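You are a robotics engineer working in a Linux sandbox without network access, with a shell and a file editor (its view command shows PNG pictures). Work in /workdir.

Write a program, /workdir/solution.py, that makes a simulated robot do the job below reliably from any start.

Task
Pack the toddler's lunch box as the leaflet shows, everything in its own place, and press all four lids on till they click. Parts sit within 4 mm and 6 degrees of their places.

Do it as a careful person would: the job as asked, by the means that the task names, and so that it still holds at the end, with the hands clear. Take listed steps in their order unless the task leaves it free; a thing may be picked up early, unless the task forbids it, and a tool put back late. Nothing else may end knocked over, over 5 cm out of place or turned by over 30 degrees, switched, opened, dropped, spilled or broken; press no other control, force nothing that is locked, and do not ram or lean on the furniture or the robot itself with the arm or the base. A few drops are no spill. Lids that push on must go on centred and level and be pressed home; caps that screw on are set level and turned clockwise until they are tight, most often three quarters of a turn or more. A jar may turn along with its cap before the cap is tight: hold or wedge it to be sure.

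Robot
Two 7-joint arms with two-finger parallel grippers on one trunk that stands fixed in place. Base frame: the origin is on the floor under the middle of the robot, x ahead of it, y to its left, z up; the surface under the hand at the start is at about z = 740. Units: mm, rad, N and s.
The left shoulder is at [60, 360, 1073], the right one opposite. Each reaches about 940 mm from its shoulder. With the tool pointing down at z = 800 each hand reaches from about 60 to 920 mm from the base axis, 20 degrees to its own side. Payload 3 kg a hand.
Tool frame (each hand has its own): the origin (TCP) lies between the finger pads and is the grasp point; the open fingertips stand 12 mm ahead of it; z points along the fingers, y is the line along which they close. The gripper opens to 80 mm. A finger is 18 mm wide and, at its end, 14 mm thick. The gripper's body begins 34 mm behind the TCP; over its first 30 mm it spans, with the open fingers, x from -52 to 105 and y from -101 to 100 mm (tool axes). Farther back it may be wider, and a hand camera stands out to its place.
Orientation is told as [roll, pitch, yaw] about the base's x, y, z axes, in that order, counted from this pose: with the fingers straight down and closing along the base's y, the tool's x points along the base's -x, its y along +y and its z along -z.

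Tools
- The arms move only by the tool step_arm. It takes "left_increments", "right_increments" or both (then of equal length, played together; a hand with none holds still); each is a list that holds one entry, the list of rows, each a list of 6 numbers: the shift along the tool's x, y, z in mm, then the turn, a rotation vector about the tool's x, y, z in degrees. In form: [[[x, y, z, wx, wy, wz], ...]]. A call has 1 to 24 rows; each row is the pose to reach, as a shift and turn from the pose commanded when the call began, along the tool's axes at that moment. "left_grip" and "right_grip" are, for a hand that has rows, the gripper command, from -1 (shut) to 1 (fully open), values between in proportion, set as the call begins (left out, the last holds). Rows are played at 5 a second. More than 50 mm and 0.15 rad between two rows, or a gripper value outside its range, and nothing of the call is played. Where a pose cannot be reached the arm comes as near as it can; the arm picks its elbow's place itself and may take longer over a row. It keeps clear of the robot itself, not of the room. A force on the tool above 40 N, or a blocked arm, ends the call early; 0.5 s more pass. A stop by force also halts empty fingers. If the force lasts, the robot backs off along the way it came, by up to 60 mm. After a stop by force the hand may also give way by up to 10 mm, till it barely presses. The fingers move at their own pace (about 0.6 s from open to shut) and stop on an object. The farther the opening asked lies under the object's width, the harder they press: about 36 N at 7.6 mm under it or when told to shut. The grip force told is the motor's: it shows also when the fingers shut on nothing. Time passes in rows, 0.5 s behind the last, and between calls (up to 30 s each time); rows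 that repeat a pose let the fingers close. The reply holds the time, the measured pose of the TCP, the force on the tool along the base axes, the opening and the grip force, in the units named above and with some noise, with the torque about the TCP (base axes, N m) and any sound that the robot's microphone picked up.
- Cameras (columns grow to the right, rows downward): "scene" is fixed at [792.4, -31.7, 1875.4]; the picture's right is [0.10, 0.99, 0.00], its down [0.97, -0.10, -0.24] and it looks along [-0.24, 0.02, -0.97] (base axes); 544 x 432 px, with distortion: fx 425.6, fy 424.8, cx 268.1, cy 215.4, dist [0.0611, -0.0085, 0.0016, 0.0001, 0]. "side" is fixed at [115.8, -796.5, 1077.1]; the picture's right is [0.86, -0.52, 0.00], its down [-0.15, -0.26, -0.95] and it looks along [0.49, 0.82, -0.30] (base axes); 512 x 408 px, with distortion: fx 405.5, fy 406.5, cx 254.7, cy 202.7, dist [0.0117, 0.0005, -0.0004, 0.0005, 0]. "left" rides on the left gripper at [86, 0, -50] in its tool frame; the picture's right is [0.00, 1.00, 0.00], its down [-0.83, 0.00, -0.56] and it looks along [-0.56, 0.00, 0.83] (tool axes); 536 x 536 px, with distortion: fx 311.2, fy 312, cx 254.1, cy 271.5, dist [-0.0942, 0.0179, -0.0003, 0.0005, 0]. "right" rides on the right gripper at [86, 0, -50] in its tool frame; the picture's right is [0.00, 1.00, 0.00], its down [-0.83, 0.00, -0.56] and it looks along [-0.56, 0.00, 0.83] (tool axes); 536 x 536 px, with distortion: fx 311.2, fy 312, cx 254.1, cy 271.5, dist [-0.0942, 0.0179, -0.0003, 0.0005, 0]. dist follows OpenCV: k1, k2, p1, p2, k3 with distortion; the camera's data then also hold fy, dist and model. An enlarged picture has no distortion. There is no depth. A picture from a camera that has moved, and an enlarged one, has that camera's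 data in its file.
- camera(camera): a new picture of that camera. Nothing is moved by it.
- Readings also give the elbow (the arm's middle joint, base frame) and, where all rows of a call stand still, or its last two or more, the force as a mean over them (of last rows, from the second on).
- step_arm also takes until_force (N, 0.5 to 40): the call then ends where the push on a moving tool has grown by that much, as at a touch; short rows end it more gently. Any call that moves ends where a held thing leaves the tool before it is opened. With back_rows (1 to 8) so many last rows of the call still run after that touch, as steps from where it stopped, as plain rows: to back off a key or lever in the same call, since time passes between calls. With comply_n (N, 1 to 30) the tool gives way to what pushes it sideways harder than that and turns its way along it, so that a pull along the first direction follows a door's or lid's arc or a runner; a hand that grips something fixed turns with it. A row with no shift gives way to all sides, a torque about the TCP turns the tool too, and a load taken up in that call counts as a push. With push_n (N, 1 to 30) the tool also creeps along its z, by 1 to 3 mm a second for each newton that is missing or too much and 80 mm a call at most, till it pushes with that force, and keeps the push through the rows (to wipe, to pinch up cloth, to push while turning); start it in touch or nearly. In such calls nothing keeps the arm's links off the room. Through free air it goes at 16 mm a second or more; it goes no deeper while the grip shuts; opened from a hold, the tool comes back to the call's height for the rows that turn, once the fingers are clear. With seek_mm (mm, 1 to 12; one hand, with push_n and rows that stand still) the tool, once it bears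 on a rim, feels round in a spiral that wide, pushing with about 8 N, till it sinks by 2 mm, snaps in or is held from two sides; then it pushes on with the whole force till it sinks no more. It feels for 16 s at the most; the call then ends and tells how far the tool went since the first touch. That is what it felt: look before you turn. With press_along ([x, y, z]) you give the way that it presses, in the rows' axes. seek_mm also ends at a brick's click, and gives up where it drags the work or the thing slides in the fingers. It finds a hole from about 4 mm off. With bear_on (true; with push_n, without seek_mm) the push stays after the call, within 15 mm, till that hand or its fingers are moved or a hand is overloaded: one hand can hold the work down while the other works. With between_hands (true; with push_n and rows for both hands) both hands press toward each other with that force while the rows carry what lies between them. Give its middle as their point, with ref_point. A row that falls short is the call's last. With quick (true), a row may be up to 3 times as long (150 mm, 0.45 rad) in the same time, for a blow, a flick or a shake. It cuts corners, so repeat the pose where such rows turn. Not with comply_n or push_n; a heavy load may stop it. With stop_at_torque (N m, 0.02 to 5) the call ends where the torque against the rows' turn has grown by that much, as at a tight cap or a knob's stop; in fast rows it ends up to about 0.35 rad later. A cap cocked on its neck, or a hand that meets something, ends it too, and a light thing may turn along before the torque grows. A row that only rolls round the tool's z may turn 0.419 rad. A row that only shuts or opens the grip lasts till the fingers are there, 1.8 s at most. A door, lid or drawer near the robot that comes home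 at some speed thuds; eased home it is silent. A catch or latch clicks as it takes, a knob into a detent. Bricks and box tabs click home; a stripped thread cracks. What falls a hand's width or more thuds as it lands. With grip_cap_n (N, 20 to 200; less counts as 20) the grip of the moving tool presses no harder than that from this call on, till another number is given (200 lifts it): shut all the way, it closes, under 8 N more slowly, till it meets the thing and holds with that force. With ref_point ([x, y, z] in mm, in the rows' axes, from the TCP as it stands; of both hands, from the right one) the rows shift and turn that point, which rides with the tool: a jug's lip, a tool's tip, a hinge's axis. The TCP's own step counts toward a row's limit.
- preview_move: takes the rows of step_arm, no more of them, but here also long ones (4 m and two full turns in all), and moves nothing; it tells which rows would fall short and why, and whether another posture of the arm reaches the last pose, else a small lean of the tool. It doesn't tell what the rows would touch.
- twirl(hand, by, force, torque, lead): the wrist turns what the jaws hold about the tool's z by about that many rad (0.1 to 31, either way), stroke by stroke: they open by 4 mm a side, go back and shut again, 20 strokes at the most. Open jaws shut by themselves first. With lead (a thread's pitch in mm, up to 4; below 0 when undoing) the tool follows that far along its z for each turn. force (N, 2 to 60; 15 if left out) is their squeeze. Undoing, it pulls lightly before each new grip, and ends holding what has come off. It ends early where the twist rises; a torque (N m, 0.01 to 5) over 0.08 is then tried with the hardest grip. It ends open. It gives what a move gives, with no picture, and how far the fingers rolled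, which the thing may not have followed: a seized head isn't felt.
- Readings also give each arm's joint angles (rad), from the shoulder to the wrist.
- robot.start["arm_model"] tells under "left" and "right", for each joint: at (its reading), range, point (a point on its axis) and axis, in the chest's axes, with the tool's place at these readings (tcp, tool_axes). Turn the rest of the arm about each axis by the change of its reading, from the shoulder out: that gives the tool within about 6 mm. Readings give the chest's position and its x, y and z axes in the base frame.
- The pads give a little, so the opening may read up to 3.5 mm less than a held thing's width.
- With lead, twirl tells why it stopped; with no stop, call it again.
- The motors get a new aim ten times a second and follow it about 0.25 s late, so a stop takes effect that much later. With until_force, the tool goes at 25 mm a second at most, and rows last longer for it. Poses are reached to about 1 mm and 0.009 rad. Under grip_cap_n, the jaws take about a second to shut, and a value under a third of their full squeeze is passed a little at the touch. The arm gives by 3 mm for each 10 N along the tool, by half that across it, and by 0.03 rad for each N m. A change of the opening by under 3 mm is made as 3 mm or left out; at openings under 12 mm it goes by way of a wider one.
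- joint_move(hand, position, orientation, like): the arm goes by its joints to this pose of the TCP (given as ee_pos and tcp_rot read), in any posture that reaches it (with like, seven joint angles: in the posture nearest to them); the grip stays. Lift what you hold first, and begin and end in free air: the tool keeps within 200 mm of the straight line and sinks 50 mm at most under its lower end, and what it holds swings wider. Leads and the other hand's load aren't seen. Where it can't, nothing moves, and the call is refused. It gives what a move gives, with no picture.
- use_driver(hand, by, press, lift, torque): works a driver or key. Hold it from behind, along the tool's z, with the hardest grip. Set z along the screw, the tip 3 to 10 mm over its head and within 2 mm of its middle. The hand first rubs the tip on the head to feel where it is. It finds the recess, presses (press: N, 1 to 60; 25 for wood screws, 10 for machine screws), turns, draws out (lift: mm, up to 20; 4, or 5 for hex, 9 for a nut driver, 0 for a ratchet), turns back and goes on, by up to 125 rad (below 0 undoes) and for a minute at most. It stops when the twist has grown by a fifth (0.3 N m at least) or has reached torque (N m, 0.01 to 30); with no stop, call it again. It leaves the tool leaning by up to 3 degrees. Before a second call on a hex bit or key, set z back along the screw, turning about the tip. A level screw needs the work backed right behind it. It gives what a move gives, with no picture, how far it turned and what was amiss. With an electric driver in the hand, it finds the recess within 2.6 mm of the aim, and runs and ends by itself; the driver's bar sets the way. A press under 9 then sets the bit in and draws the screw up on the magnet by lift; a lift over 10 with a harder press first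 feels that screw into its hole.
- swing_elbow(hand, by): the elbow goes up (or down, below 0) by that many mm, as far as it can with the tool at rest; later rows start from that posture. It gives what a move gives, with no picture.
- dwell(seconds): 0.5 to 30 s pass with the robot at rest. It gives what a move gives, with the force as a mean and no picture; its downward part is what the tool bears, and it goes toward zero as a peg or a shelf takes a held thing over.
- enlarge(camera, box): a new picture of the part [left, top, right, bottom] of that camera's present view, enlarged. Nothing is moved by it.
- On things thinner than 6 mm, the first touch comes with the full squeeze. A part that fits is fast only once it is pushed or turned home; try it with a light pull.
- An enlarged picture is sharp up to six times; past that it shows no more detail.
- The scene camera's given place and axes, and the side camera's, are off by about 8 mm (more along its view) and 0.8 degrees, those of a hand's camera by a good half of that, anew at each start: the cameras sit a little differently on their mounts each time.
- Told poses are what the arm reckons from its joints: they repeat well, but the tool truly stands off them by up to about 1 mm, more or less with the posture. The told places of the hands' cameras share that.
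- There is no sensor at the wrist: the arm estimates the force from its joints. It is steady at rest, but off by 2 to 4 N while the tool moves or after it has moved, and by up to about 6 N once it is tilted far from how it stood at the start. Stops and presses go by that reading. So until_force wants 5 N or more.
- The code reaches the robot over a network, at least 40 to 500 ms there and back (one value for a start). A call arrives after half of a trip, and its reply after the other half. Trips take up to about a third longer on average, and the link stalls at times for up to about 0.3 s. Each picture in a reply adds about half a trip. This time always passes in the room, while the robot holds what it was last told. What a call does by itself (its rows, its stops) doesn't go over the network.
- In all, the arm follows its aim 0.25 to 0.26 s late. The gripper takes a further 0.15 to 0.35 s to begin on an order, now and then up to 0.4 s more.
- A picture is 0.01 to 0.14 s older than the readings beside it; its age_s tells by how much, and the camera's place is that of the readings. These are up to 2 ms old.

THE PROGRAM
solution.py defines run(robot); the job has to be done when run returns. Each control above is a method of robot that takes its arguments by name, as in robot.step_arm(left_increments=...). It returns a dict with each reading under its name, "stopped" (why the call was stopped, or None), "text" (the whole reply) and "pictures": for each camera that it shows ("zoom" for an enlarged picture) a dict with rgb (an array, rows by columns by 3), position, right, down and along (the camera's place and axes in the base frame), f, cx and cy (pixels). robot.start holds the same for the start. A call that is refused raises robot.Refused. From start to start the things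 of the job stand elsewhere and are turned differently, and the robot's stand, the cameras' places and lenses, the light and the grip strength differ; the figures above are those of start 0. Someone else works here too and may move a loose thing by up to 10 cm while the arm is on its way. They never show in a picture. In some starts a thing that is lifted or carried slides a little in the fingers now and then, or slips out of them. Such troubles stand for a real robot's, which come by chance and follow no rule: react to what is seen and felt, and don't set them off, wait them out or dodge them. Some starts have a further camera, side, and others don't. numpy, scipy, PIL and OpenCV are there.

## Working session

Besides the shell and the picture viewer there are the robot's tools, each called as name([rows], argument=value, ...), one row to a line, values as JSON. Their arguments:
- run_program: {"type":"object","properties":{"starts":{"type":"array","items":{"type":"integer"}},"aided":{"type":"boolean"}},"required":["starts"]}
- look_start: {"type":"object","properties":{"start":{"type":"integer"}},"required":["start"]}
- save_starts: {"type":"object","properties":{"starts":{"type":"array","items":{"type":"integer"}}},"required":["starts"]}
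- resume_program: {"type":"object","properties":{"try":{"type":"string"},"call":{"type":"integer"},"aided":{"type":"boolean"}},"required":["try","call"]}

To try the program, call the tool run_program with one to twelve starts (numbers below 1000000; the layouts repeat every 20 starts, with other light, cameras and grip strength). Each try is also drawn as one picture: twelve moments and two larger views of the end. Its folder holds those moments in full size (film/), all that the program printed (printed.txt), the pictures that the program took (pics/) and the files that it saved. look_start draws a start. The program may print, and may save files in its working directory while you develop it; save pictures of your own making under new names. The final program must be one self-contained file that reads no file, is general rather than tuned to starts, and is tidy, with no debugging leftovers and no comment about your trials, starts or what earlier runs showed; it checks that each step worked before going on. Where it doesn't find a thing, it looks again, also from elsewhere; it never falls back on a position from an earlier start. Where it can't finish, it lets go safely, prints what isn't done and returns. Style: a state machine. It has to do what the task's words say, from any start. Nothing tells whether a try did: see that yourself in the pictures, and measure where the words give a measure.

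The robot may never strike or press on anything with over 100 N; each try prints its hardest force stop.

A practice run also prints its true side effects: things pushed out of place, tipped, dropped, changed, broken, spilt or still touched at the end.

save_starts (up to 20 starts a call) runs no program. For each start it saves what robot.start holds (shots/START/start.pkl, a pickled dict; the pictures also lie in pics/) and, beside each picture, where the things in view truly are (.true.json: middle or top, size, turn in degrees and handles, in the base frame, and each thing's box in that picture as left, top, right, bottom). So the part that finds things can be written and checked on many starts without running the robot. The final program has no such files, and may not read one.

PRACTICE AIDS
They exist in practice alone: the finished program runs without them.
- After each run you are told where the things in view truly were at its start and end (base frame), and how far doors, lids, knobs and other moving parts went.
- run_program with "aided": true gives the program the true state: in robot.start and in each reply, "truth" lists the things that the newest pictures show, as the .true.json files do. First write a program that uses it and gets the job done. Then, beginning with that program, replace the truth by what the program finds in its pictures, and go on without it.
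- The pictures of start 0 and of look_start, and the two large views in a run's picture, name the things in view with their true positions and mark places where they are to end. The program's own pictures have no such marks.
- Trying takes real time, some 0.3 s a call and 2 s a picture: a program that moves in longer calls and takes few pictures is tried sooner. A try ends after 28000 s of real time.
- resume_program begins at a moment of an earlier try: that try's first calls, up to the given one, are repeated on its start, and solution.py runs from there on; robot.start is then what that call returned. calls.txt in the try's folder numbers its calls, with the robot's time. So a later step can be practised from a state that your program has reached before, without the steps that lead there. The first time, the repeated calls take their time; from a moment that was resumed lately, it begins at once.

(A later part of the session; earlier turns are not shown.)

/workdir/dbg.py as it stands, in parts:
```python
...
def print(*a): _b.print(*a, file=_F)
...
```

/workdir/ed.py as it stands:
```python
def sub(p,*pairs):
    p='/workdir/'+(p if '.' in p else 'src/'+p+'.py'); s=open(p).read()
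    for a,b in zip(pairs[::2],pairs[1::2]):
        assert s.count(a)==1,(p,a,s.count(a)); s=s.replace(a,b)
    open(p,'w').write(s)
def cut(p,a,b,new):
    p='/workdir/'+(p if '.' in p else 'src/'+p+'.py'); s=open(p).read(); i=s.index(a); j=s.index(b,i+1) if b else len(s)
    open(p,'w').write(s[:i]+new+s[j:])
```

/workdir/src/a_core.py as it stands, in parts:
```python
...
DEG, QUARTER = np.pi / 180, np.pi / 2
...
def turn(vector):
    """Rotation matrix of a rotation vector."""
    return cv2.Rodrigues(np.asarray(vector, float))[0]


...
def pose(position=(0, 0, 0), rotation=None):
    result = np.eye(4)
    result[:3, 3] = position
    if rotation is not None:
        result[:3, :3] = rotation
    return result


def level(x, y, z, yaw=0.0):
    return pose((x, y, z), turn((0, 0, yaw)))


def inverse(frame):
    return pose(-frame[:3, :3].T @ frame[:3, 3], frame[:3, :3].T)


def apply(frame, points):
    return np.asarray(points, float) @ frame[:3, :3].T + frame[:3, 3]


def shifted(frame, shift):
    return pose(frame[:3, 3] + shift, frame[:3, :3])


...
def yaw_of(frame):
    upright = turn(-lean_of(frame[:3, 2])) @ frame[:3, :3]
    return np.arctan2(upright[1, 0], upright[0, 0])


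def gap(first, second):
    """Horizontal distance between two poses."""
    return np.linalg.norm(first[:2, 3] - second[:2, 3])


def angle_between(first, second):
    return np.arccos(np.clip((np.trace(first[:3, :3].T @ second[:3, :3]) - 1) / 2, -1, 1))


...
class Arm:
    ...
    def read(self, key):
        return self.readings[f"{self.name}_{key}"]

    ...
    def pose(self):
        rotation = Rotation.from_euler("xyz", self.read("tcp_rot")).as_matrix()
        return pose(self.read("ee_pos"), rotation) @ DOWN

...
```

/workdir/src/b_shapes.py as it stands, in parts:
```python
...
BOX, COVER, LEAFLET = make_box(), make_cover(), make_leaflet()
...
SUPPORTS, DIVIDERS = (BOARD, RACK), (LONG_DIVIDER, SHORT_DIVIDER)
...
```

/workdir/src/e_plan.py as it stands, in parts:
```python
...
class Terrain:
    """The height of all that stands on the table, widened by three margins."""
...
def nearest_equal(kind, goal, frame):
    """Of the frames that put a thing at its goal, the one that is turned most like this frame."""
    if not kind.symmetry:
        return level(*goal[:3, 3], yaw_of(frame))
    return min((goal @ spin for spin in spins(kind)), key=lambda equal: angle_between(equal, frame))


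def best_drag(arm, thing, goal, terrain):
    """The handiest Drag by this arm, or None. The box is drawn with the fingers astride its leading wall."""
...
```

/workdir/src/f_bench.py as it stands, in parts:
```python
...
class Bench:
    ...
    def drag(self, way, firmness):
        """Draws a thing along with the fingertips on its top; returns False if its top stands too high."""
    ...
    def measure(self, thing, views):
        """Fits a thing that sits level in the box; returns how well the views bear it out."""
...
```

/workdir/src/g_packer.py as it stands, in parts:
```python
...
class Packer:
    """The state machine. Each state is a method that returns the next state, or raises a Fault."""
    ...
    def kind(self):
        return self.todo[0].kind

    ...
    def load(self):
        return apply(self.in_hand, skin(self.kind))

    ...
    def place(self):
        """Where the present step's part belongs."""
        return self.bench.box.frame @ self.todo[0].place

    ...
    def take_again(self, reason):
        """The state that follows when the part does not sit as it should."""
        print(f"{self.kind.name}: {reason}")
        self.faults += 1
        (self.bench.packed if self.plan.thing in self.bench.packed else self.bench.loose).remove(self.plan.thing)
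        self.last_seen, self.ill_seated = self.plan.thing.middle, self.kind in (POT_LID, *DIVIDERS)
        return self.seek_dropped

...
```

```bash
cd /workdir; cut -c1-200 runs/063_start303/dbg.txt | sed -n '/FIND long/,$p' | head -48; for s in 300 301 302 304 308; do grep -v "^ \|FIND\|RECOV" runs/063_start$s/dbg.txt | tr '\n' ';' | cut -c1-420; echo; done
```

```text
FIND long divider #32 t64 cpu21 j3 0.1 0.5
  plan left c4 at[843.6 218.4 764.2] pick t0 c4 o23 l0.0 g(0,p0) place z774 fall0 
    relocate long divider v35 s0.98 n92 d[ 0.2  0.7 -0.2] a0.1 err[-1.2 -0.9  0. ] y0.2 t0/0
    close_in long divider v37 s1.00 n75 d[-0.2 -0.1  0.1] a0.3 err[-1.4 -1.   0.2] y0.1 t0/0
    grasp #40 w3.4/37.1
emulated slide 14.857212229944034 -1.3488677783156113
     #45 l [625.7 -34.4 864.8] F[-0.9  2.9  0.2] w0.0/28.5 row 12 (left hand): the held thing left the tool; the commanded  
long divider: the left hand was stopped on its way: stopped in row 12 (left hand): the held thing left the tool; the commanded pose is now the measured one
RECOVER long divider #45 t109 cpu22 j3 0.3 0.2
    follow_box lunch box v53 s1.00 n193 d[-0.5 -1.3  0. ] a0.0 err[-1.3 -1.2 -0.6] y-0.0 t0/0
    seek_dropped long divider v55 s0.31 n357 d[  6.   -2.5 -20.3] a2.5 err[  4.5  -3.8 -20.2] y-2.9 t90/91
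  SEEK [(array([646.5, -35.3, 762. ]), 's0.97', True, 'err[-1.5 -1.3  0. ] y8.5 t91/91')] find
FIND long divider #55 t127 cpu24 j3 0.5 0.2
    relocate long divider v57 s0.97 n119 d[0.1 0.3 0. ] a0.1 err[-1.3 -1.   0. ] y8.6 t91/91
    relocate long divider v57 s0.97 n119 d[ 0.1  0.5 -0.1] a1.6 err[-1.4 -0.7 -0.1] y8.0 t89/91
    relocate long divider v64 s0.07 n108 d[-0.6 -6.9 -0. ] a0.2 err[-9.1 -0.1  3. ] y8.7 t91/90
    relocate long divider v64 s0.10 n112 d[ 0.2 -8.5 -0.1] a1.4 err[-8.3 -1.6  2.9] y9.7 t90/90
  DRAWN CLEAR
  plan left c45 at[630.5 -23.1 762. ] pick t1 c1 o55 l0.0 g(53,p90) place z1037 fall0 VIA [ 460.    0. 1020.]
    relocate long divider v66 s0.03 n115 d[ 0.1  2.  -0. ] a1.2 err[-8.4  8.9  3. ] y9.8 t91/90
    relocate long divider v66 s0.09 n115 d[0.  0.6 0.2] a3.4 err[-8.5  7.4  3.2] y5.7 t90/90
long divider: it no longer lies as it did
    follow_box lunch box v70 s0.05 n203 d[ 0.2 -0.2 -0. ] a0.2 err[ 6.9 -6.4 -0.7] y0.1 t0/0
    follow_box lunch box v70 s1.00 n203 d[-8.2  4.6  0.1] a0.5 err[-1.5 -1.6 -0.5] y0.5 t0/0
    seek_dropped long divider v72 s0.38 n357 d[  4.4  -2.6 -17.6] a1.5 err[  3.6  -3.3 -17.2] y-1.9 t90/90
  SEEK [(array([638.2, -30.7, 759.4]), 's0.97', True, 'err[-0.8 -0.7  0.4] y6.7 t87/90')] find
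FIND long divider #72 t167 cpu27 j3 0.5 0.2
    relocate long divider v74 s0.97 n119 d[ 0.1  0.  -0. ] a0.0 err[-0.7 -0.7  0.4] y6.7 t87/90
    relocate long divider v74 s0.98 n118 d[ 0.1  0.3 -0.4] a0.4 err[-0.7 -0.5  0. ] y6.5 t87/90
     #77 l [638.2 -30.3 776.4] F[1.1 2.8 0.1] w20.4/0.2 row 4 (left hand): the force on the tool changed by as much as w 
long divider: there is none that a hand can take
RECOVER long divider #78 t181 cpu28 j3 0.5 0.2
FIND long divider #78 t181 cpu28 j3 0.5 0.2
    follow_box lunch box v84 s1.00 n163 d[0.1 1.3 0. ] a0.0 err[-1.4  0.6 -0.6] y0.5 t0/0
    seek_dropped long divider v86 s0.23 n355 d[  2.4  -0.8 -17.6] a1.0 err[  1.2  -0.6 -17.3] y-1.4 t90/90
long divider: there is none that a hand can take
RECOVER long divider #86 t201 cpu30 j3 0.2 1.1
FIND long divider #86 t201 cpu30 j3 0.2 1.1
     #89 unwind
long divider: there is none that a hand can take
RECOVER long divider #106 t244 cpu31 j3 0.1 0.3
FIND long divider #106 t244 cpu31 j3 0.1 0.3
    follow_box lunch box v110 s1.00 n162 d[ 0.4  0.1 -0.1] a0.1 err[-1.   0.7 -0.7] y0.4 t0/0
    seek_dropped long divider v112 s0.28 n355 d[  4.5  -1.5 -17. ] a2.2 err[  3.5  -0.9 -17.2] y-2.4 t90/90
     #115 unwind
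    relocate long divider v117 s0.97 n119 d[-0.5 -1.2  0. ] a0.0 err[-1.5 -0.6 -0.2] y7.1 t90/90
    relocate long divider v117 s0.97 n119 d[-0.6 -1.4  0.1] a0.3 err[-1.6 -0.8 -0.1] y7.3 t90/90
long divider: there is none that a hand can take
emulated slide 11.245791766211784 -6.007525882342097;long divider: emulated miss;emulated slide 13.292131152456559 -7.69444881264905;short divider: emulated miss;emulated slide 10.701239162715181 -9.013855784205681;short divider: emulated miss;The lunch box is packed and shut.;END #147 t302 cpu27;

emulated slide 10.041576852125036 -4.976199981703983;long divider: emulated miss;emulated slide 11.365424738594434 -3.223110590255036;short divider: emulated miss;emulated slide 10.978668484191536 -0.6398706524374838;short divider: emulated miss;The lunch box is packed and shut.;END #148 t313 cpu24;

emulated slide 14.005000686279491 6.281771393544837;long divider: emulated miss;emulated slide 14.299652740312517 -6.511824744854685;short divider: emulated miss;emulated slide 13.237339480768847 1.9748590707667208;short divider: emulated miss;The lunch box is packed and shut.;END #146 t308 cpu25;

emulated slide 13.364476964089476 12.516600087109502;long divider: emulated miss;emulated slide 10.670405907939138 -4.54828569024998;short divider: emulated miss;emulated slide 12.396249444287061 -10.097562159694238;short divider: emulated miss;The lunch box is packed and shut.;END #143 t282 cpu27;

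emulated slide 9.220641405593277 5.32252299319785;long divider: emulated miss;emulated slide 13.738603565164578 2.8465065779903362;short divider: emulated miss;emulated slide 10.856746523627933 -1.7331762418577412;short divider: emulated miss;The lunch box is packed and shut.;END #144 t312 cpu25;
```

```bash
cd /workdir; cat > b4.py <<'E'
import glob,re,collections,numpy as np,sys
M=collections.defaultdict(list); F=collections.defaultdict(list)
for d in sorted(sum((glob.glob('runs/%s_*'%r) for r in sys.argv[1:]),[])):
    try: t=open(d+'/dbg.txt').read()
    except: continue
    for seg in t.split('FIND ')[1:]:
        k=seg.split(' #')[0]; k='pot' if k.endswith(' pot') else k
        c=re.findall(r'measure .*? v(\d+) s(\S+).*\n.*CHECK off\[(.*?)\] TRUE-err\[(.*?)\]',seg)
        for v,s,o,e in c:
            o=np.array(o.split(),float)[:2]; e=np.array(e.split(),float)[:2]
            if np.linalg.norm(e)<15: M[k].append((np.linalg.norm(o+e),d[5:],v,s,(o+e).round(1)))
        if c and np.linalg.norm(e)<15: F[k].append(np.linalg.norm(e))
for k in M:
    a=np.array([m[0] for m in M[k]]); print(k,len(a),'meas err med %.1f p95 %.1f max %.1f | final p95 %.1f max %.1f'%(np.median(a),np.percentile(a,95),a.max(),np.percentile(F[k],95),max(F[k])))
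    if 'divider' not in k: print('    ',[m[1:] for m in sorted(M[k],key=lambda m:-m[0])[:3] if m[0]>2.6])
E
python b4.py 055 056 058 059 061 062
```

```text
long divider 58 meas err med 0.7 p95 1.4 max 4.7 | final p95 1.7 max 1.8
short divider 115 meas err med 0.9 p95 3.3 max 4.6 | final p95 1.4 max 1.6
pot 179 meas err med 0.5 p95 1.1 max 1.7 | final p95 1.7 max 2.5
     []
pot lid 68 meas err med 0.8 p95 1.3 max 2.7 | final p95 2.6 max 3.2
     [('062_start273', '230', '0.95', array([-2.5, -0.9]))]
muffin 70 meas err med 0.7 p95 1.5 max 1.9 | final p95 2.1 max 2.9
     []
rice cake 121 meas err med 0.7 p95 1.6 max 7.8 | final p95 2.1 max 8.3
     [('059_start243', '357', '0.38', array([-1.6,  7.6])), ('062_start273', '271', '0.90', array([ 3.4, -1.1])), ('062_start273', '334', '1.00', array([ 0.8, -3.3]))]
sandwich 116 meas err med 0.8 p95 1.4 max 1.9 | final p95 1.8 max 2.5
     []
fork 65 meas err med 0.7 p95 1.6 max 2.0 | final p95 2.2 max 2.6
     []
spoon 70 meas err med 1.3 p95 2.2 max 4.8 | final p95 2.1 max 2.3
     [('056_start193', '396', '0.57', array([-4.2, -2.3])), ('056_start199', '409', '0.78', array([-0.2, -2.7]))]
ice pack 59 meas err med 0.8 p95 1.8 max 3.5 | final p95 1.6 max 2.5
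     [('062_start294', '551', '0.89', array([3.4, 1. ])), ('062_start276', '382', '0.77', array([0.4, 3. ])), ('062_start273', '417', '1.00', array([1.7, 2.1]))]
```

```bash
cd /workdir; grep -A14 "FIND rice" runs/062_start278/dbg.txt | cut -c1-170 | grep -v "relocate\|close_in\|follow_box"; cat > b5.py <<'E'
import sys,glob,pickle,numpy as np
d=glob.glob('runs/%s*'%sys.argv[1])[0]; V=pickle.load(open(d+'/log.pkl','rb'))['views']; last=None
for v in V:
    B=[t for t in v['truth'] if t['name']=='lunch box']
    if not B: continue
    b=np.array(B[0]['centre']); a=np.radians(B[0]['yaw']+90); R=np.array([[np.cos(a),np.sin(a)],[-np.sin(a),np.cos(a)]])
    o=[tuple(np.r_[R@(np.array(t['centre'])[:2]-b[:2]),t['centre'][2]].round(1)) for t in v['truth'] if t['name']==sys.argv[2] and np.linalg.norm(np.array(t['centre'])[:2]-b[:2])<120 and t['centre'][2]<790]
    o=sorted(o,key=lambda p:p[2]); s=str([tuple(map(float,p)) for p in o])
    if o and s!=last: print(v['n'],v['state'],v['kind'],b[:2],B[0]['yaw'],s); last=s
E
python b5.py 062_start278 "rice cake"
```

```text
FIND rice cake #251 t496 cpu42 j3 0.1 0.0
  plan left c39 at[708.1 347.9 758. ] pick t0 c0 o69 l0.0 g(0,p0) place z798 fall37 
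     #259 l [708.3 348.6 766.4] F[ 1.3 -0.1  0.6] w45.2/1.1 row 3 (left hand): the held thing left the tool; the commanded p 
    grasp #260 w45.2/1.0
    load_in_hand rice cake v263 s0.78 n75 d[ 0.5 -1.4 -0.3] a1.8 err[ 1.3 -1.6 -0.8] y0.0 t2/1
    load_in_hand rice cake v263 s0.80 n74 d[ 0.7 -1.4  2.5] a2.2 err[ 1.6 -1.6 -1. ] y0.0 t2/1
    lower #267 d[ 0.6 -0.5 -0.3] w45.5/1.7
    measure rice cake v271 s0.97 n77 d[-0.4 -0.1  0.4] a0.1 err[-0.1 -1.6 -6.9] y0.0 t0/0
    CHECK off[-0.4 -0.1  0. ] TRUE-err[-0.6 -0.1  0. ] y0.0 t0/0
FIND sandwich #271 t529 cpu43 j3 0.3 0.0
  plan left c42 at[799.  499.7 751. ] pick t0 c0 o69 l0.0 g(0,p0) place z809 fall41 
--
FIND rice cake #291 t563 cpu44 j3 0.1 0.0
  plan left c17 at[674.9 227.5 757.6] pick t0 c0 o69 l0.0 g(0,p0) place z793 fall16 
     #299 l [674.5 227.6 766.8] F[-1.   0.   0.7] w45.2/1.1 row 3 (left hand): the held thing left the tool; the commanded p 
    grasp #300 w45.2/1.5
    load_in_hand rice cake v303 s0.69 n75 d[-0.1 -1.2  0.6] a0.8 err[ 0.5 -1.4 -0.2] y0.0 t1/1
    load_in_hand rice cake v303 s0.72 n80 d[-0.8  0.2 -1.4] a18.9 err[-0.2  0.  -5.2] y0.0 t19/1
    load_in_hand rice cake v305 s0.76 n74 d[ 0.  -1.2  0.3] a2.3 err[ 1.5 -1.4 -0.5] y0.0 t1/1
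    load_in_hand rice cake v305 s0.73 n77 d[ 0.4 -0.8 -0.3] a11.2 err[ 1.9 -1.  -4.1] y0.0 t11/1
    lower #309 d[0.4 0.1 0.9] w45.2/1.0
    measure rice cake v313 s0.99 n77 d[2.  2.7 0.4] a0.3 err[ 0.2 -1.7 -6.9] y0.0 t0/0
271 check rice cake [686. -11.] -87.0 [(-50.9, -54.4, 752.0)]
313 check rice cake [686. -11.] -87.0 [(-50.9, -54.4, 752.0), (-48.8, -51.5, 768.0)]
320 check rice cake [686. -11.] -87.0 [(-53.0, -56.3, 752.0), (-50.9, -53.4, 768.0)]
422 check box lid [688. -11.] -87.0 [(-54.1, -57.2, 752.0), (-51.9, -54.4, 768.0)]
```

```bash
cd /workdir; cat > b6.py <<'E'
import sys,glob,pickle,numpy as np
P={'rice cake':(-51.5,-54.5),'sandwich square':(-51.5,83.5)}; n=0; W=[]
for d in sorted(glob.glob('runs/0[3-6]*')):
  try: V=pickle.load(open(d+'/log.pkl','rb'))['views']
  except: continue
  for name in P:
    seq=[]
    for v in V:
        B=[t for t in v['truth'] if t['name']=='lunch box']
        if not B or v['state']!='check' or v['kind'][:4]!=name[:4]: continue
        b=np.array(B[0]['centre']); a=np.radians(B[0]['yaw']+90); R=np.array([[np.cos(a),np.sin(a)],[-np.sin(a),np.cos(a)]])
        o=[np.r_[R@(np.array(t['centre'])[:2]-b[:2])-P[name],t['centre'][2]] for t in v['truth'] if t['name']==name]
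        o=sorted([p for p in o if np.linalg.norm(p[:2])<14 and p[2]<780],key=lambda p:p[2])
        if len(o)==2 and (not seq or abs(np.array(o)-seq[-1]).max()>0.5): seq.append(np.array(o))
    n+=bool(seq)
    if seq: W.append((name[:4],np.linalg.norm(seq[0][1,:2]),np.linalg.norm(seq[0][0,:2])))
    if len(seq)>1: print(d[5:],name[:4],' -> '.join('L(%.0f %.0f) U(%.0f %.0f)'%(*s[0,:2],*s[1,:2]) for s in seq))
print(n)
for k in ('rice','sand'):
    a=np.array([w[1:] for w in W if w[0]==k]); print(k,len(a),np.percentile(a,[50,90,97,100],axis=0).round(1).T)
E
python b6.py
```

```text
043_start137 rice L(-0 0) U(2 2) -> L(-2 -0) U(-0 0)
044_start140 rice L(-0 0) U(2 2) -> L(-2 -2) U(-0 -0)
055_start184 sand L(2 0) U(1 -3) -> L(-1 3) U(-0 0)
055_start186 rice L(-2 0) U(0 -2) -> L(-2 2) U(-0 0)
058_start223 rice L(-0 -0) U(4 -2) -> L(-4 2) U(0 0)
058_start232 rice L(1 0) U(-3 1) -> L(2 0) U(-1 0)
060_start256 rice L(-1 -2) U(-2 -7) -> L(-1 5) U(-1 -1)
060_start257 rice L(-2 0) U(-2 -8) -> L(-2 6) U(-0 -2)
061_start264 sand L(1 -1) U(2 -3) -> L(-0 0) U(1 -1)
061_start268 rice L(1 0) U(-0 2) -> L(1 -2) U(1 0)
062_start278 rice L(1 0) U(3 3) -> L(-2 -2) U(1 1)
062_start291 rice L(0 1) U(-2 2) -> L(0 -1) U(-2 -0)
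062_start298 rice L(1 1) U(-0 2) -> L(0 -2) U(-0 0)
206
rice 104 [[0.9 2.2 3.8 7.6]
 [0.7 1.6 1.9 8.3]]
sand 102 [[0.7 1.8 2.2 3.3]
 [0.7 1.6 1.9 5.5]]
```

```bash
cd /workdir; python - <<'E'
from ed import sub
sub('g_packer', '''    # ---- getting to know the table
''', '''    @property
    def stack(self):
        """The part that has been set, after the piece of food that it lies on, if there is one."""
        return [thing for thing in self.bench.packed
                if thing is self.plan.thing or thing.kind is self.kind and gap(thing.frame, self.place) < 30]

    @property
    def target(self):
        """Where that part is best dragged. Stacked pieces move as one, so each gets half of their stagger."""
        frame = self.plan.thing.frame
        stagger = inverse(nearest_equal(self.kind, self.stack[0].frame, frame)) @ frame
        return nearest_equal(self.kind, self.place, frame) @ level(*stagger[:2, 3] / 2, 0, yaw_of(stagger) / 2)

    # ---- getting to know the table
''')
sub('g_packer', '''        if bench.measure(thing, [view]) < 0.75 and bench.measure(
''', '''        before = thing.frame
        if bench.measure(thing, [view]) < 0.75 and bench.measure(
''')
sub('g_packer', '''        place = nearest_equal(self.kind, self.place, thing.frame)
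        shift, angle = gap(place, thing.frame), angle_between(place, thing.frame)
        aside = abs(apply(inverse(place), thing.frame[:3, 3])[1])
        if self.kind in DIVIDERS and (aside > 3.5 or shift > 10 or angle > 4 * DEG):
            return self.take_again("it is not in its slots")
        if self.kind not in (COVER, *DIVIDERS) and (shift > 2.2 + 0.2 * self.drags or angle > 4.2 * DEG):
            if self.drags < self.MOST_DRAGS:
                return self.nudge
            if shift > 4 or angle > 6 * DEG:
                self.flaws.append(f"{self.kind.name} ({shift:.0f} mm, {angle / DEG:.0f} degrees off)")
        return self.next_step
''', '''        for lower in self.stack[:-1] if self.drags else ():
            lower.frame = thing.frame @ inverse(before) @ lower.frame
        shift = max(gap(self.place, part.frame) for part in self.stack)
        angle = max(angle_between(nearest_equal(self.kind, self.place, part.frame), part.frame) for part in self.stack)
        if self.kind in DIVIDERS:
            aside = abs(apply(inverse(self.place), thing.frame[:3, 3])[1])
            if aside > 3.5 or shift > 10 or angle > 4 * DEG:
                return self.take_again("it is not in its slots")
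        elif self.kind is not COVER:
            if self.drags < self.MOST_DRAGS and (shift > 2.2 + 0.2 * self.drags and gap(self.target, thing.frame) > 1
                                                 or angle > 4.2 * DEG and angle_between(self.target, thing.frame) > 2 * DEG):
                return self.nudge
            if shift > 4 or angle > 6 * DEG:
                self.flaws.append(f"{self.kind.name} ({shift:.0f} mm, {angle / DEG:.0f} degrees off)")
        return self.next_step
''')
sub('g_packer', '''        place = nearest_equal(self.kind, self.place, thing.frame)
        terrain = Terrain([other for other in bench.things if other is not thing])
''', '''        terrain = Terrain([other for other in bench.things if other is not thing])
''')
sub('g_packer', '''way = best_drag(arm, thing, place, terrain)
            if way:
                if bench.drag(way, self.drags - 1)''', '''way = best_drag(arm, thing, self.target, terrain)
            if way:
                if bench.drag(way, self.drags - 1)''')
E
cat > hk_stag.txt <<'E'
ONLY=14
PRE='''
import random
rnd=random.Random(int(P.robot.start['left_ee_pos'][0]*10))
_lower=Packer.lower
def lower(s):
    if len(s.todo)<=2 and s.plan.spot is None:
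        a=rnd.uniform(0,6.3); off=np.array([np.cos(a),np.sin(a),0])*rnd.uniform(3.5,5.5)
        s.plan.place.tool=shifted(s.plan.place.tool,off)@pose(rotation=turn((0,0,rnd.choice((-1,1))*6*DEG*(len(s.todo)==1))))
        print('emulated offset',off)
    return _lower(s)
Packer.lower=lower
'''
E
./build.sh; sed -n 60,100p dbg.py | cut -c1-220; cat build.sh
```

```text
2277 solution.py
def _wrapstate(name):
    f0 = getattr(Packer, name)
    def f(s):
        _S['state'] = name
        if name in ('find', 'recover'): print('%s %s #%d t%.0f cpu%.0f' % (name.upper(), s.kind.name if s.todo else '', _S['n'], s.bench.readings.get('clock', 0), _t.process_time()), 'j3 %.1f %.1f' % tuple(a.wound for a 
        if name in ('find',): _dump(s)
        try: r = f0(s)
        except (Fault, s.robot.Refused): raise
        except Exception: print(_tb.format_exc()); raise SystemExit
        p = s.plan
        if name == 'survey': print(' mounts', [a.mount*[1,1,1,57,57,57] for a in s.bench.arms], 'missing', {k.name: n for k, n in s.bench.missing().items() if n})
        if name == 'draw_clear': print('  DRAWN CLEAR')
        if name == 'make_room' and r.__name__ == 'choose': print('  DRAWN BOX', s.box_drawn)
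        if name in ('choose', 'make_room') and r.__name__ == 'approach': print('  plan %s c%.0f at%s pick t%.0f c%.0f o%.0f l%.1f g(%.0f,p%.0f) place z%.0f fall%.0f %s' % (p.arm.name, p.cost, p.thing.middle, tilt_of(p.pi
        if name == 'seek_dropped': print('  SEEK', [(t.middle, 's%.2f'%t.score, t.perched, _err(t.kind, t.frame)) for t in s.bench.things if t.kind is s.kind], r.__name__)
        if name == 'hand_over': print('  HANDED', p.arm.name, p.arm.pose[:3,3], 'w%.1f/%.1f' % (p.arm.opening, p.arm.read('grip_force')))
        if name == 'nudge': print('  NUDGE', r.__name__)
        if name == 'grasp': print('    grasp #%d w%.1f/%.1f' % (_S['n'], p.arm.opening, p.arm.read('grip_force')))
        if name == 'lower': print('    lower #%d d%s w%.1f/%.1f' % (_S['n'], p.arm.pose[:3,3]-p.place.tool[:3,3], p.arm.opening, p.arm.read('grip_force')))
        if name == 'check':
            l = inverse(s.bench.box.frame) @ p.thing.frame; st = s.todo[0]
            o = '    CHECK off%s' % (l[:3,3]-st.place[:3,3])
            B = [t for t in _S['truth'] if t['name'] == 'lunch box']; c = [t for t in _S['truth'] if t['name'] == _NM.get(p.thing.kind.name)]
            if B and c:
                y = yaw_of(s.bench.box.frame); g = level(*B[0]['centre'][:2], TABLE, y + wrap(B[0]['yaw']*DEG - y, np.pi/2)) @ st.place
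                o += ' TRUE-' + _err(p.thing.kind, g)
            print(o)
        return r
    f.__name__ = name
    setattr(Packer, name, f)
for _n in [n for n, v in vars(Packer).items() if callable(v) and n[0] != '_' and n != 'run' and v.__code__.co_argcount == 1 and n not in ('placed', 'touch_top', 'holding')]: _wrapstate(_n)
def _dump(s):
    b = s.bench
    _S.setdefault('snaps', {})[_S['n']] = dict(todo=len(s.todo), box=b.box.frame.copy(), loose=[(t.kind.name, t.frame.copy()) for t in b.loose], packed=[(t.kind.name, t.frame.copy()) for t in b.packed], arms=[(a.mount, a
def run(robot):
    P = _S['P'] = Packer(_R(robot))
    try:
        if 'RESUME' in globals():
            N = {k.name: k for k in KINDS}; d, n = RESUME; z = _pk.loads(bytes.fromhex(d)); b = P.bench; _S['n'] = n
            P.todo = P.todo[-z['todo']:]; b.box = Thing(BOX, z['box']); b.loose = [Thing(N[k], f) for k, f in z['loose']]; b.packed = [Thing(N[k], f) for k, f in z['packed']]
            for a, (m, bl) in zip(b.arms, z['arms']): a.mount, a.balance = m, bl
#!/bin/bash
# build.sh [final | resume RUNDIR CALL]
cd /workdir
cat src/*.py > solution.py
if [ "$1" != final ]; then
  if [ "$1" = resume ]; then python -c "
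import pickle;z=pickle.load(open('runs/$2/log.pkl','rb'))['snaps'];print('RESUME=(%r,%d)'%(pickle.dumps(z[$3]).hex(),$3))" >> solution.py; fi
  cat dbg.py >> solution.py
fi
python -c "import runpy;runpy.run_path('solution.py')" && wc -l solution.py
```

```bash
cd /workdir; cat hk_stag.txt >> solution.py
```

```text
(no output)
```

run_program(starts=[305,306,307,313], aided=true)

```text
start 305: the program ran to its end; ended at 665 s after 371 calls; force stops 0; side effects: none; picture: runs/064_start305/film.png
truly, at the start (base frame, mm): lunch box middle [645.0, 0.0, 768.0], turned -90.0 degrees; long divider middle [802.0, 223.0, 764.0], turned -87.0 degrees; short divider middle [730.0, 220.0, 764.0], turned -87.0 degrees; short divider middle [766.0, 222.0, 764.0], turned -87.0 degrees; purple snack pot middle [639.0, -207.0, 759.0], turned -45.0 degrees; green snack pot middle [571.0, -376.0, 759.0], turned -4.0 degrees; orange snack pot middle [560.0, -285.0, 759.0], turned -171.0 degrees; sandwich square middle [866.0, 373.0, 751.0], turned -168.0 degrees; rice cake middle [629.0, 423.0, 753.0], turned -22.0 degrees; sandwich square middle [469.0, 189.0, 751.0], turned -28.0 degrees; rice cake middle [475.0, 313.0, 748.0], turned -77.0 degrees; mini muffin middle [598.0, 520.0, 760.0], turned -150.0 degrees; ice pack middle [816.0, -33.0, 763.0], turned -142.0 degrees; chunky spoon middle [484.0, 64.0, 748.0], turned -111.0 degrees; chunky fork middle [491.0, -49.0, 748.0], turned -142.0 degrees; snack pot lid middle [553.0, -179.0, 745.0], turned 166.0 degrees
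truly, at the end (base frame, mm): lunch box middle [647.0, 0.0, 768.0], turned -90.0 degrees; long divider middle [630.0, 15.0, 762.0], turned -90.0 degrees; short divider middle [630.0, -20.0, 762.0], turned 0.0 degrees; short divider middle [630.0, 49.0, 762.0], turned 0.0 degrees; purple snack pot middle [664.0, 84.0, 763.0], turned -30.0 degrees; green snack pot middle [662.0, 14.0, 763.0], turned 23.0 degrees; orange snack pot middle [662.0, -54.0, 763.0], turned -156.0 degrees; sandwich square middle [596.0, 83.0, 777.0], turned -176.0 degrees; rice cake middle [596.0, -52.0, 768.0], turned 56.0 degrees; sandwich square middle [597.0, 86.0, 755.0], turned -92.0 degrees; rice cake middle [596.0, -56.0, 752.0], turned -61.0 degrees; mini muffin middle [596.0, 15.0, 764.0], turned -135.0 degrees; ice pack middle [816.0, -33.0, 763.0], turned -142.0 degrees; chunky spoon middle [484.0, 64.0, 748.0], turned -111.0 degrees; chunky fork middle [491.0, -49.0, 748.0], turned -142.0 degrees; snack pot lid middle [663.0, 15.0, 782.0], turned -180.0 degrees

start 306: the program ran to its end; ended at 720 s after 406 calls; force stops 0; side effects: none; picture: runs/064_start306/film.png
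truly, at the start (base frame, mm): lunch box middle [684.0, 46.0, 768.0], turned -90.0 degrees; long divider middle [839.0, 342.0, 764.0], turned -88.0 degrees; short divider middle [767.0, 339.0, 764.0], turned -88.0 degrees; short divider middle [803.0, 341.0, 764.0], turned -88.0 degrees; purple snack pot middle [641.0, -229.0, 759.0], turned -92.0 degrees; green snack pot middle [645.0, -339.0, 759.0], turned 130.0 degrees; orange snack pot middle [717.0, -123.0, 759.0], turned -83.0 degrees; sandwich square middle [641.0, 541.0, 751.0], turned 122.0 degrees; rice cake middle [564.0, 285.0, 758.0], turned 170.0 degrees; sandwich square middle [789.0, 211.0, 751.0], turned 97.0 degrees; rice cake middle [853.0, 78.0, 748.0], turned 104.0 degrees; mini muffin middle [671.0, 187.0, 763.0], turned 171.0 degrees; ice pack middle [847.0, -35.0, 763.0], turned -140.0 degrees; chunky spoon middle [529.0, 155.0, 748.0], turned -38.0 degrees; chunky fork middle [552.0, -28.0, 748.0], turned -106.0 degrees; snack pot lid middle [642.0, -128.0, 745.0], turned -86.0 degrees
truly, at the end (base frame, mm): lunch box middle [686.0, 46.0, 768.0], turned -91.0 degrees; long divider middle [669.0, 61.0, 762.0], turned -90.0 degrees; short divider middle [669.0, 26.0, 762.0], turned 0.0 degrees; short divider middle [669.0, 95.0, 762.0], turned -1.0 degrees; purple snack pot middle [705.0, 128.0, 763.0], turned -77.0 degrees; green snack pot middle [704.0, 61.0, 763.0], turned 160.0 degrees; orange snack pot middle [701.0, -8.0, 763.0], turned -69.0 degrees; sandwich square middle [636.0, 128.0, 777.0], turned 94.0 degrees; rice cake middle [633.0, -5.0, 752.0], turned 80.0 degrees; sandwich square middle [634.0, 132.0, 755.0], turned 88.0 degrees; rice cake middle [635.0, -10.0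, 768.0], turned -77.0 degrees; mini muffin middle [635.0, 61.0, 764.0], turned 168.0 degrees; ice pack middle [847.0, -35.0, 763.0], turned -140.0 degrees; chunky spoon middle [529.0, 155.0, 748.0], turned -38.0 degrees; chunky fork middle [552.0, -28.0, 748.0], turned -106.0 degrees; snack pot lid middle [705.0, 128.0, 781.0], turned -71.0 degrees

start 307: the program ran to its end; ended at 768 s after 415 calls; force stops 0; side effects: none; picture: runs/064_start307/film.png
truly, at the start (base frame, mm): lunch box middle [702.0, 32.0, 768.0], turned -87.0 degrees; long divider middle [844.0, 327.0, 764.0], turned -88.0 degrees; short divider middle [772.0, 325.0, 764.0], turned -88.0 degrees; short divider middle [808.0, 326.0, 764.0], turned -88.0 degrees; purple snack pot middle [549.0, -348.0, 759.0], turned -64.0 degrees; green snack pot middle [641.0, -328.0, 759.0], turned -177.0 degrees; orange snack pot middle [650.0, -140.0, 759.0], turned 4.0 degrees; sandwich square middle [518.0, 327.0, 751.0], turned -157.0 degrees; rice cake middle [611.0, 262.0, 758.0], turned -9.0 degrees; sandwich square middle [564.0, 513.0, 751.0], turned -101.0 degrees; rice cake middle [792.0, 491.0, 748.0], turned -72.0 degrees; mini muffin middle [933.0, 300.0, 760.0], turned -94.0 degrees; ice pack middle [853.0, 29.0, 763.0], turned -114.0 degrees; chunky spoon middle [545.0, 108.0, 748.0], turned 119.0 degrees; chunky fork middle [519.0, -43.0, 748.0], turned 108.0 degrees; snack pot lid middle [537.0, -147.0, 745.0], turned 97.0 degrees
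truly, at the end (base frame, mm): lunch box middle [704.0, 31.0, 768.0], turned -87.0 degrees; long divider middle [686.0, 44.0, 762.0], turned -87.0 degrees; short divider middle [687.0, 10.0, 762.0], turned 3.0 degrees; short divider middle [684.0, 79.0, 762.0], turned 3.0 degrees; purple snack pot middle [715.0, 115.0, 763.0], turned -31.0 degrees; green snack pot middle [719.0, 47.0, 763.0], turned -144.0 degrees; orange snack pot middle [724.0, -21.0, 763.0], turned 23.0 degrees; sandwich square middle [650.0, 110.0, 777.0], turned -173.0 degrees; rice cake middle [654.0, -25.0, 768.0], turned 108.0 degrees; sandwich square middle [646.0, 112.0, 755.0], turned -179.0 degrees; rice cake middle [656.0, -27.0, 752.0], turned 171.0 degrees; mini muffin middle [652.0, 43.0, 764.0], turned 44.0 degrees; ice pack middle [853.0, 29.0, 763.0], turned -114.0 degrees; chunky spoon middle [545.0, 108.0, 748.0], turned 119.0 degrees; chunky fork middle [519.0, -43.0, 748.0], turned 108.0 degrees; snack pot lid middle [714.0, 115.0, 782.0], turned 128.0 degrees

start 313: the program ran to its end; ended at 687 s after 364 calls; force stops 0; side effects: none; picture: runs/064_start313/film.png
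truly, at the start (base frame, mm): lunch box middle [652.0, -42.0, 768.0], turned 96.0 degrees; long divider middle [796.0, 240.0, 764.0], turned -90.0 degrees; short divider middle [724.0, 240.0, 764.0], turned -90.0 degrees; short divider middle [760.0, 240.0, 764.0], turned -90.0 degrees; purple snack pot middle [649.0, -536.0, 759.0], turned -51.0 degrees; green snack pot middle [634.0, -435.0, 759.0], turned -86.0 degrees; orange snack pot middle [593.0, -220.0, 759.0], turned -71.0 degrees; sandwich square middle [464.0, 144.0, 751.0], turned 123.0 degrees; rice cake middle [474.0, 271.0, 748.0], turned -57.0 degrees; sandwich square middle [575.0, 365.0, 759.0], turned 22.0 degrees; rice cake middle [667.0, 467.0, 748.0], turned -82.0 degrees; mini muffin middle [866.0, 206.0, 760.0], turned 31.0 degrees; ice pack middle [851.0, 9.0, 763.0], turned 88.0 degrees; chunky spoon middle [495.0, -1.0, 748.0], turned -94.0 degrees; chunky fork middle [486.0, -129.0, 748.0], turned -146.0 degrees; snack pot lid middle [589.0, -320.0, 745.0], turned 0.0 degrees
truly, at the end (base frame, mm): lunch box middle [654.0, -44.0, 768.0], turned 97.0 degrees; long divider middle [673.0, -56.0, 762.0], turned -83.0 degrees; short divider middle [670.0, -22.0, 762.0], turned 7.0 degrees; short divider middle [678.0, -90.0, 762.0], turned 7.0 degrees; purple snack pot middle [648.0, -127.0, 763.0], turned -13.0 degrees; green snack pot middle [642.0, -59.0, 763.0], turned -64.0 degrees; orange snack pot middle [633.0, 9.0, 763.0], turned -49.0 degrees; sandwich square middle [715.0, -123.0, 755.0], turned 97.0 degrees; rice cake middle [700.0, 18.0, 768.0], turned 174.0 degrees; sandwich square middle [715.0, -118.0, 777.0], turned -88.0 degrees; rice cake middle [699.0, 15.0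, 752.0], turned 150.0 degrees; mini muffin middle [706.0, -52.0, 764.0], turned 52.0 degrees; ice pack middle [851.0, 9.0, 763.0], turned 88.0 degrees; chunky spoon middle [495.0, -1.0, 748.0], turned -94.0 degrees; chunky fork middle [486.0, -129.0, 748.0], turned -146.0 degrees; snack pot lid middle [648.0, -127.0, 781.0], turned 30.0 degrees
```

```bash
cd /workdir; sed -i "s#runs/0\[3-6\]\*#runs/%s*'%sys.argv[1]+'#" b6.py; python b6.py 064; for s in 305 306 307 313; do echo == $s; sed -n '/emulated offset/,$p' runs/064_start$s/dbg.txt | grep "emul\|CHECK\|NUDGE\|^[a-zN]" | cut -c1-110; done; python rep.py 064 | grep -v "rice\|sandw\|NUDGE\|emul"
```

```text
064_start305 rice L(0 0) U(0 4) -> L(0 -2) U(0 2)
064_start305 sand L(0 -0) U(-0 -4) -> L(2 2) U(-0 -2) -> L(2 2) U(0 -0)
064_start306 rice L(0 1) U(4 -4) -> L(-1 3) U(1 -2)
064_start306 sand L(0 -0) U(2 -4) -> L(-2 2) U(0 -2)
064_start307 rice L(-0 0) U(-1 2) -> L(1 -1) U(-1 1)
064_start307 sand L(-1 0) U(3 -2) -> L(-2 0) U(2 -2)
064_start313 rice L(-0 0) U(-2 -2) -> L(-0 1) U(-2 -1)
064_start313 sand L(0 0) U(-0 -6) -> L(1 2) U(-0 -3)
8
rice 4 [[3.8 5.3 5.5 5.6]
 [0.7 0.7 0.7 0.7]]
sand 4 [[4.2 5.4 5.5 5.6]
 [0.6 1.1 1.2 1.2]]
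== 305
emulated offset [0.1 3.8 0. ]
    CHECK off[-0.1  4.1  0. ] TRUE-err[-0.5 -4.5  0. ] y0.0 t0/0
  NUDGE check
    CHECK off[-0.3  2.5  0. ] TRUE-err[-0.5 -2.5  0. ] y0.0 t0/0
emulated offset [-2.4 -3.4  0. ]
    CHECK off[-1.4 -3.5  0. ] TRUE-err[0.5 3.5 0. ] y-6.0 t0/0
  NUDGE check
    CHECK off[-0.7 -1.8  0. ] TRUE-err[0.5 1.5 0. ] y-5.0 t0/0
  NUDGE check
    CHECK off[-0.2 -0.6  0. ] TRUE-err[-0.5  0.5  0. ] y-4.0 t0/0
== 306
emulated offset [ 2.6 -4.6  0. ]
    CHECK off[ 2.9 -4.   0. ] TRUE-err[-3.4  4.4  0. ] y0.0 t0/0
  NUDGE check
    CHECK off[ 0.6 -1.7  0. ] TRUE-err[-1.4  2.4  0. ] y0.0 t0/0
emulated offset [ 1.3 -4.   0. ]
    CHECK off[ 1.9 -3.4  0. ] TRUE-err[-2.   4.4  0. ] y-7.0 t0/0
  NUDGE check
    CHECK off[ 1.2 -2.   0. ] TRUE-err[-0.   2.4  0. ] y-6.0 t0/0
  NUDGE check
    CHECK off[ 1.4 -1.9  0. ] TRUE-err[-0.   2.4  0. ] y-6.0 t0/0
  NUDGE check
    CHECK off[ 0.2 -1.6  0. ] TRUE-err[-0.   2.4  0. ] y-5.0 t0/0
== 307
emulated offset [-2.3  2.7  0. ]
    CHECK off[-2.2  2.9  0. ] TRUE-err[ 1.4 -2.1  0. ] y0.0 t0/0
  NUDGE check
    CHECK off[-2.   1.6  0. ] TRUE-err[ 1.4 -1.1  0. ] y0.0 t0/0
emulated offset [ 3.1 -2.   0. ]
    CHECK off[ 2.6 -1.6  0. ] TRUE-err[-2.8  1.7  0. ] y-6.0 t0/0
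  NUDGE check
    CHECK off[ 1.7 -1.3  0. ] TRUE-err[-1.8  1.7  0. ] y-4.0 t0/0
== 313
emulated offset [2.6 2.6 0. ]
    CHECK off[-1.1 -2.2  0. ] TRUE-err[-1.5 -2.6  0. ] y0.0 t0/0
  NUDGE check
    CHECK off[-1.5 -1.7  0. ] TRUE-err[-1.5 -1.6  0. ] y0.0 t0/0
emulated offset [0.3 4.8 0. ]
    CHECK off[-0.6 -5.4  0. ] TRUE-err[ 0.3 -5.6  0. ] y6.0 t0/0
  NUDGE check
    CHECK off[-0.2 -2.9  0. ] TRUE-err[ 0.3 -2.6  0. ] y5.0 t0/0
== 064_start305 ['END #371 t665 cpu39']
  green pot: it is not under the hand
  pot lid: off[0.7 3.  0. ] TRUE-
  pot lid: off[2.7 1.1 0. ] TRUE-err[-2.5 -1.5  0.1] y0.0 t0/0
== 064_start306 ['END #406 t720 cpu45']
  muffin: via [640.  360.  749.9]
== 064_start307 ['END #415 t768 cpu43']
  short divider: off[2.8 0.2 0. ] TRUE-err[0.1 0.1 0. ] y0.0 t0/0
  pot lid: off[2.9 1.  0. ] TRUE-
  pot lid: off[2.9 0.9 0. ] TRUE-
  muffin: via [640. 360. 750.]
  SEEK [(array([790.9, 489.5, 748.3]), 's0.89', False, 'err[-1.1 -1.5  0.3] y0.0 t0/0'), (array([609. , 257.8, 756.2]), 's0.88', True, 'err[-2.  -1.2 -1.8] y0.0 t8/0')] f
== 064_start313 ['END #364 t687 cpu40']
  pot lid: off[-1.8 -2.1  0. ] TRUE-err[-1.2 -2.8  1.1] y0.0 t0/0
```

```bash
cd /workdir; ls; cat build.sh; wc -l src/*
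```

```text
a.png
a1.py
a2.py
a3.py
a4.py
a5.py
a6.py
a7.py
a8.py
b.png
b1.py
b2.py
b3.py
b4.py
b5.py
b6.py
bak
board.png
build.sh
c.png
case_162.pkl
case_167.pkl
col.py
collect.py
cover.png
cut.pkl
cut2.pkl
data.py
dbg.py
dbg.txt
devlib.py
divcases.pkl
e1.py
e10.py
e11.py
e12.py
e13.py
e2.py
e3.py
e4.py
e5.py
e6.py
e7.py
e8.py
e9.py
ed.py
ev.py
ev2.py
ev3.py
ev4.py
geo.py
gs.py
hk1.txt
hk2.txt
hk3.txt
hk_div.txt
hk_food.txt
hk_slide.txt
hk_stag.txt
hook.txt
hook_dent.txt
inhand.pkl
lay.pkl
lay20.pkl
leaf.png
leaf.py
leafref.png
lg.py
m.py
mc1.pkl
mc2.pkl
meas.py
meas2.py
mo.py
p1.py
p2.py
p3.py
p4.py
p5.py
p6.py
pc.py
pics
rep.py
runs
sh.py
shots
shp.py
shp2.py
solution.py
src
st.py
start0
t1.py
t10.py
t2.py
t3.py
t4.py
t5.py
t6.py
t7.py
t8.py
t9.py
tr.py
u1.py
u2.py
u3.py
u4.py
u5.py
u6.py
u7.py
u8.py
u9.py
v1.py
v2.py
v3.py
v4.py
v5.py
v6.py
v7.py
v8.py
v9.py
vt.py
w1.py
w10.py
w11.py
w12.py
w2.py
w3.py
w4.py
w5.py
w6.py
w7.py
w8.py
w9.py
world20.pkl
world21.pkl
world22.pkl
world23.pkl
world24.pkl
world25.pkl
world26.pkl
world27.pkl
world28.pkl
world29.pkl
world31.pkl
world34.pkl
world38.pkl
x1.py
x2.py
x2_0.txt
x2_1.txt
x3.py
x4.py
x5.py
x6.py
x6a.txt
x6b.txt
x7.py
y1.py
y2.py
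y3.py
y4.py
y5.py
y6.py
y6a.txt
y6b.txt
y7.py
z1.py
z2.py
z3.py
z4.pkl
z4.py
z5.py
z6.py
z7.py
#!/bin/bash
# build.sh [final | resume RUNDIR CALL]
cd /workdir
cat src/*.py > solution.py
if [ "$1" != final ]; then
  if [ "$1" = resume ]; then python -c "
import pickle;z=pickle.load(open('runs/$2/log.pkl','rb'))['snaps'];print('RESUME=(%r,%d)'%(pickle.dumps(z[$3]).hex(),$3))" >> solution.py; fi
  cat dbg.py >> solution.py
fi
python -c "import runpy;runpy.run_path('solution.py')" && wc -l solution.py
   251 src/a_core.py
   159 src/b_shapes.py
   369 src/c_vision.py
   157 src/d_search.py
   482 src/e_plan.py
   246 src/f_bench.py
   505 src/g_packer.py
  2169 total
```

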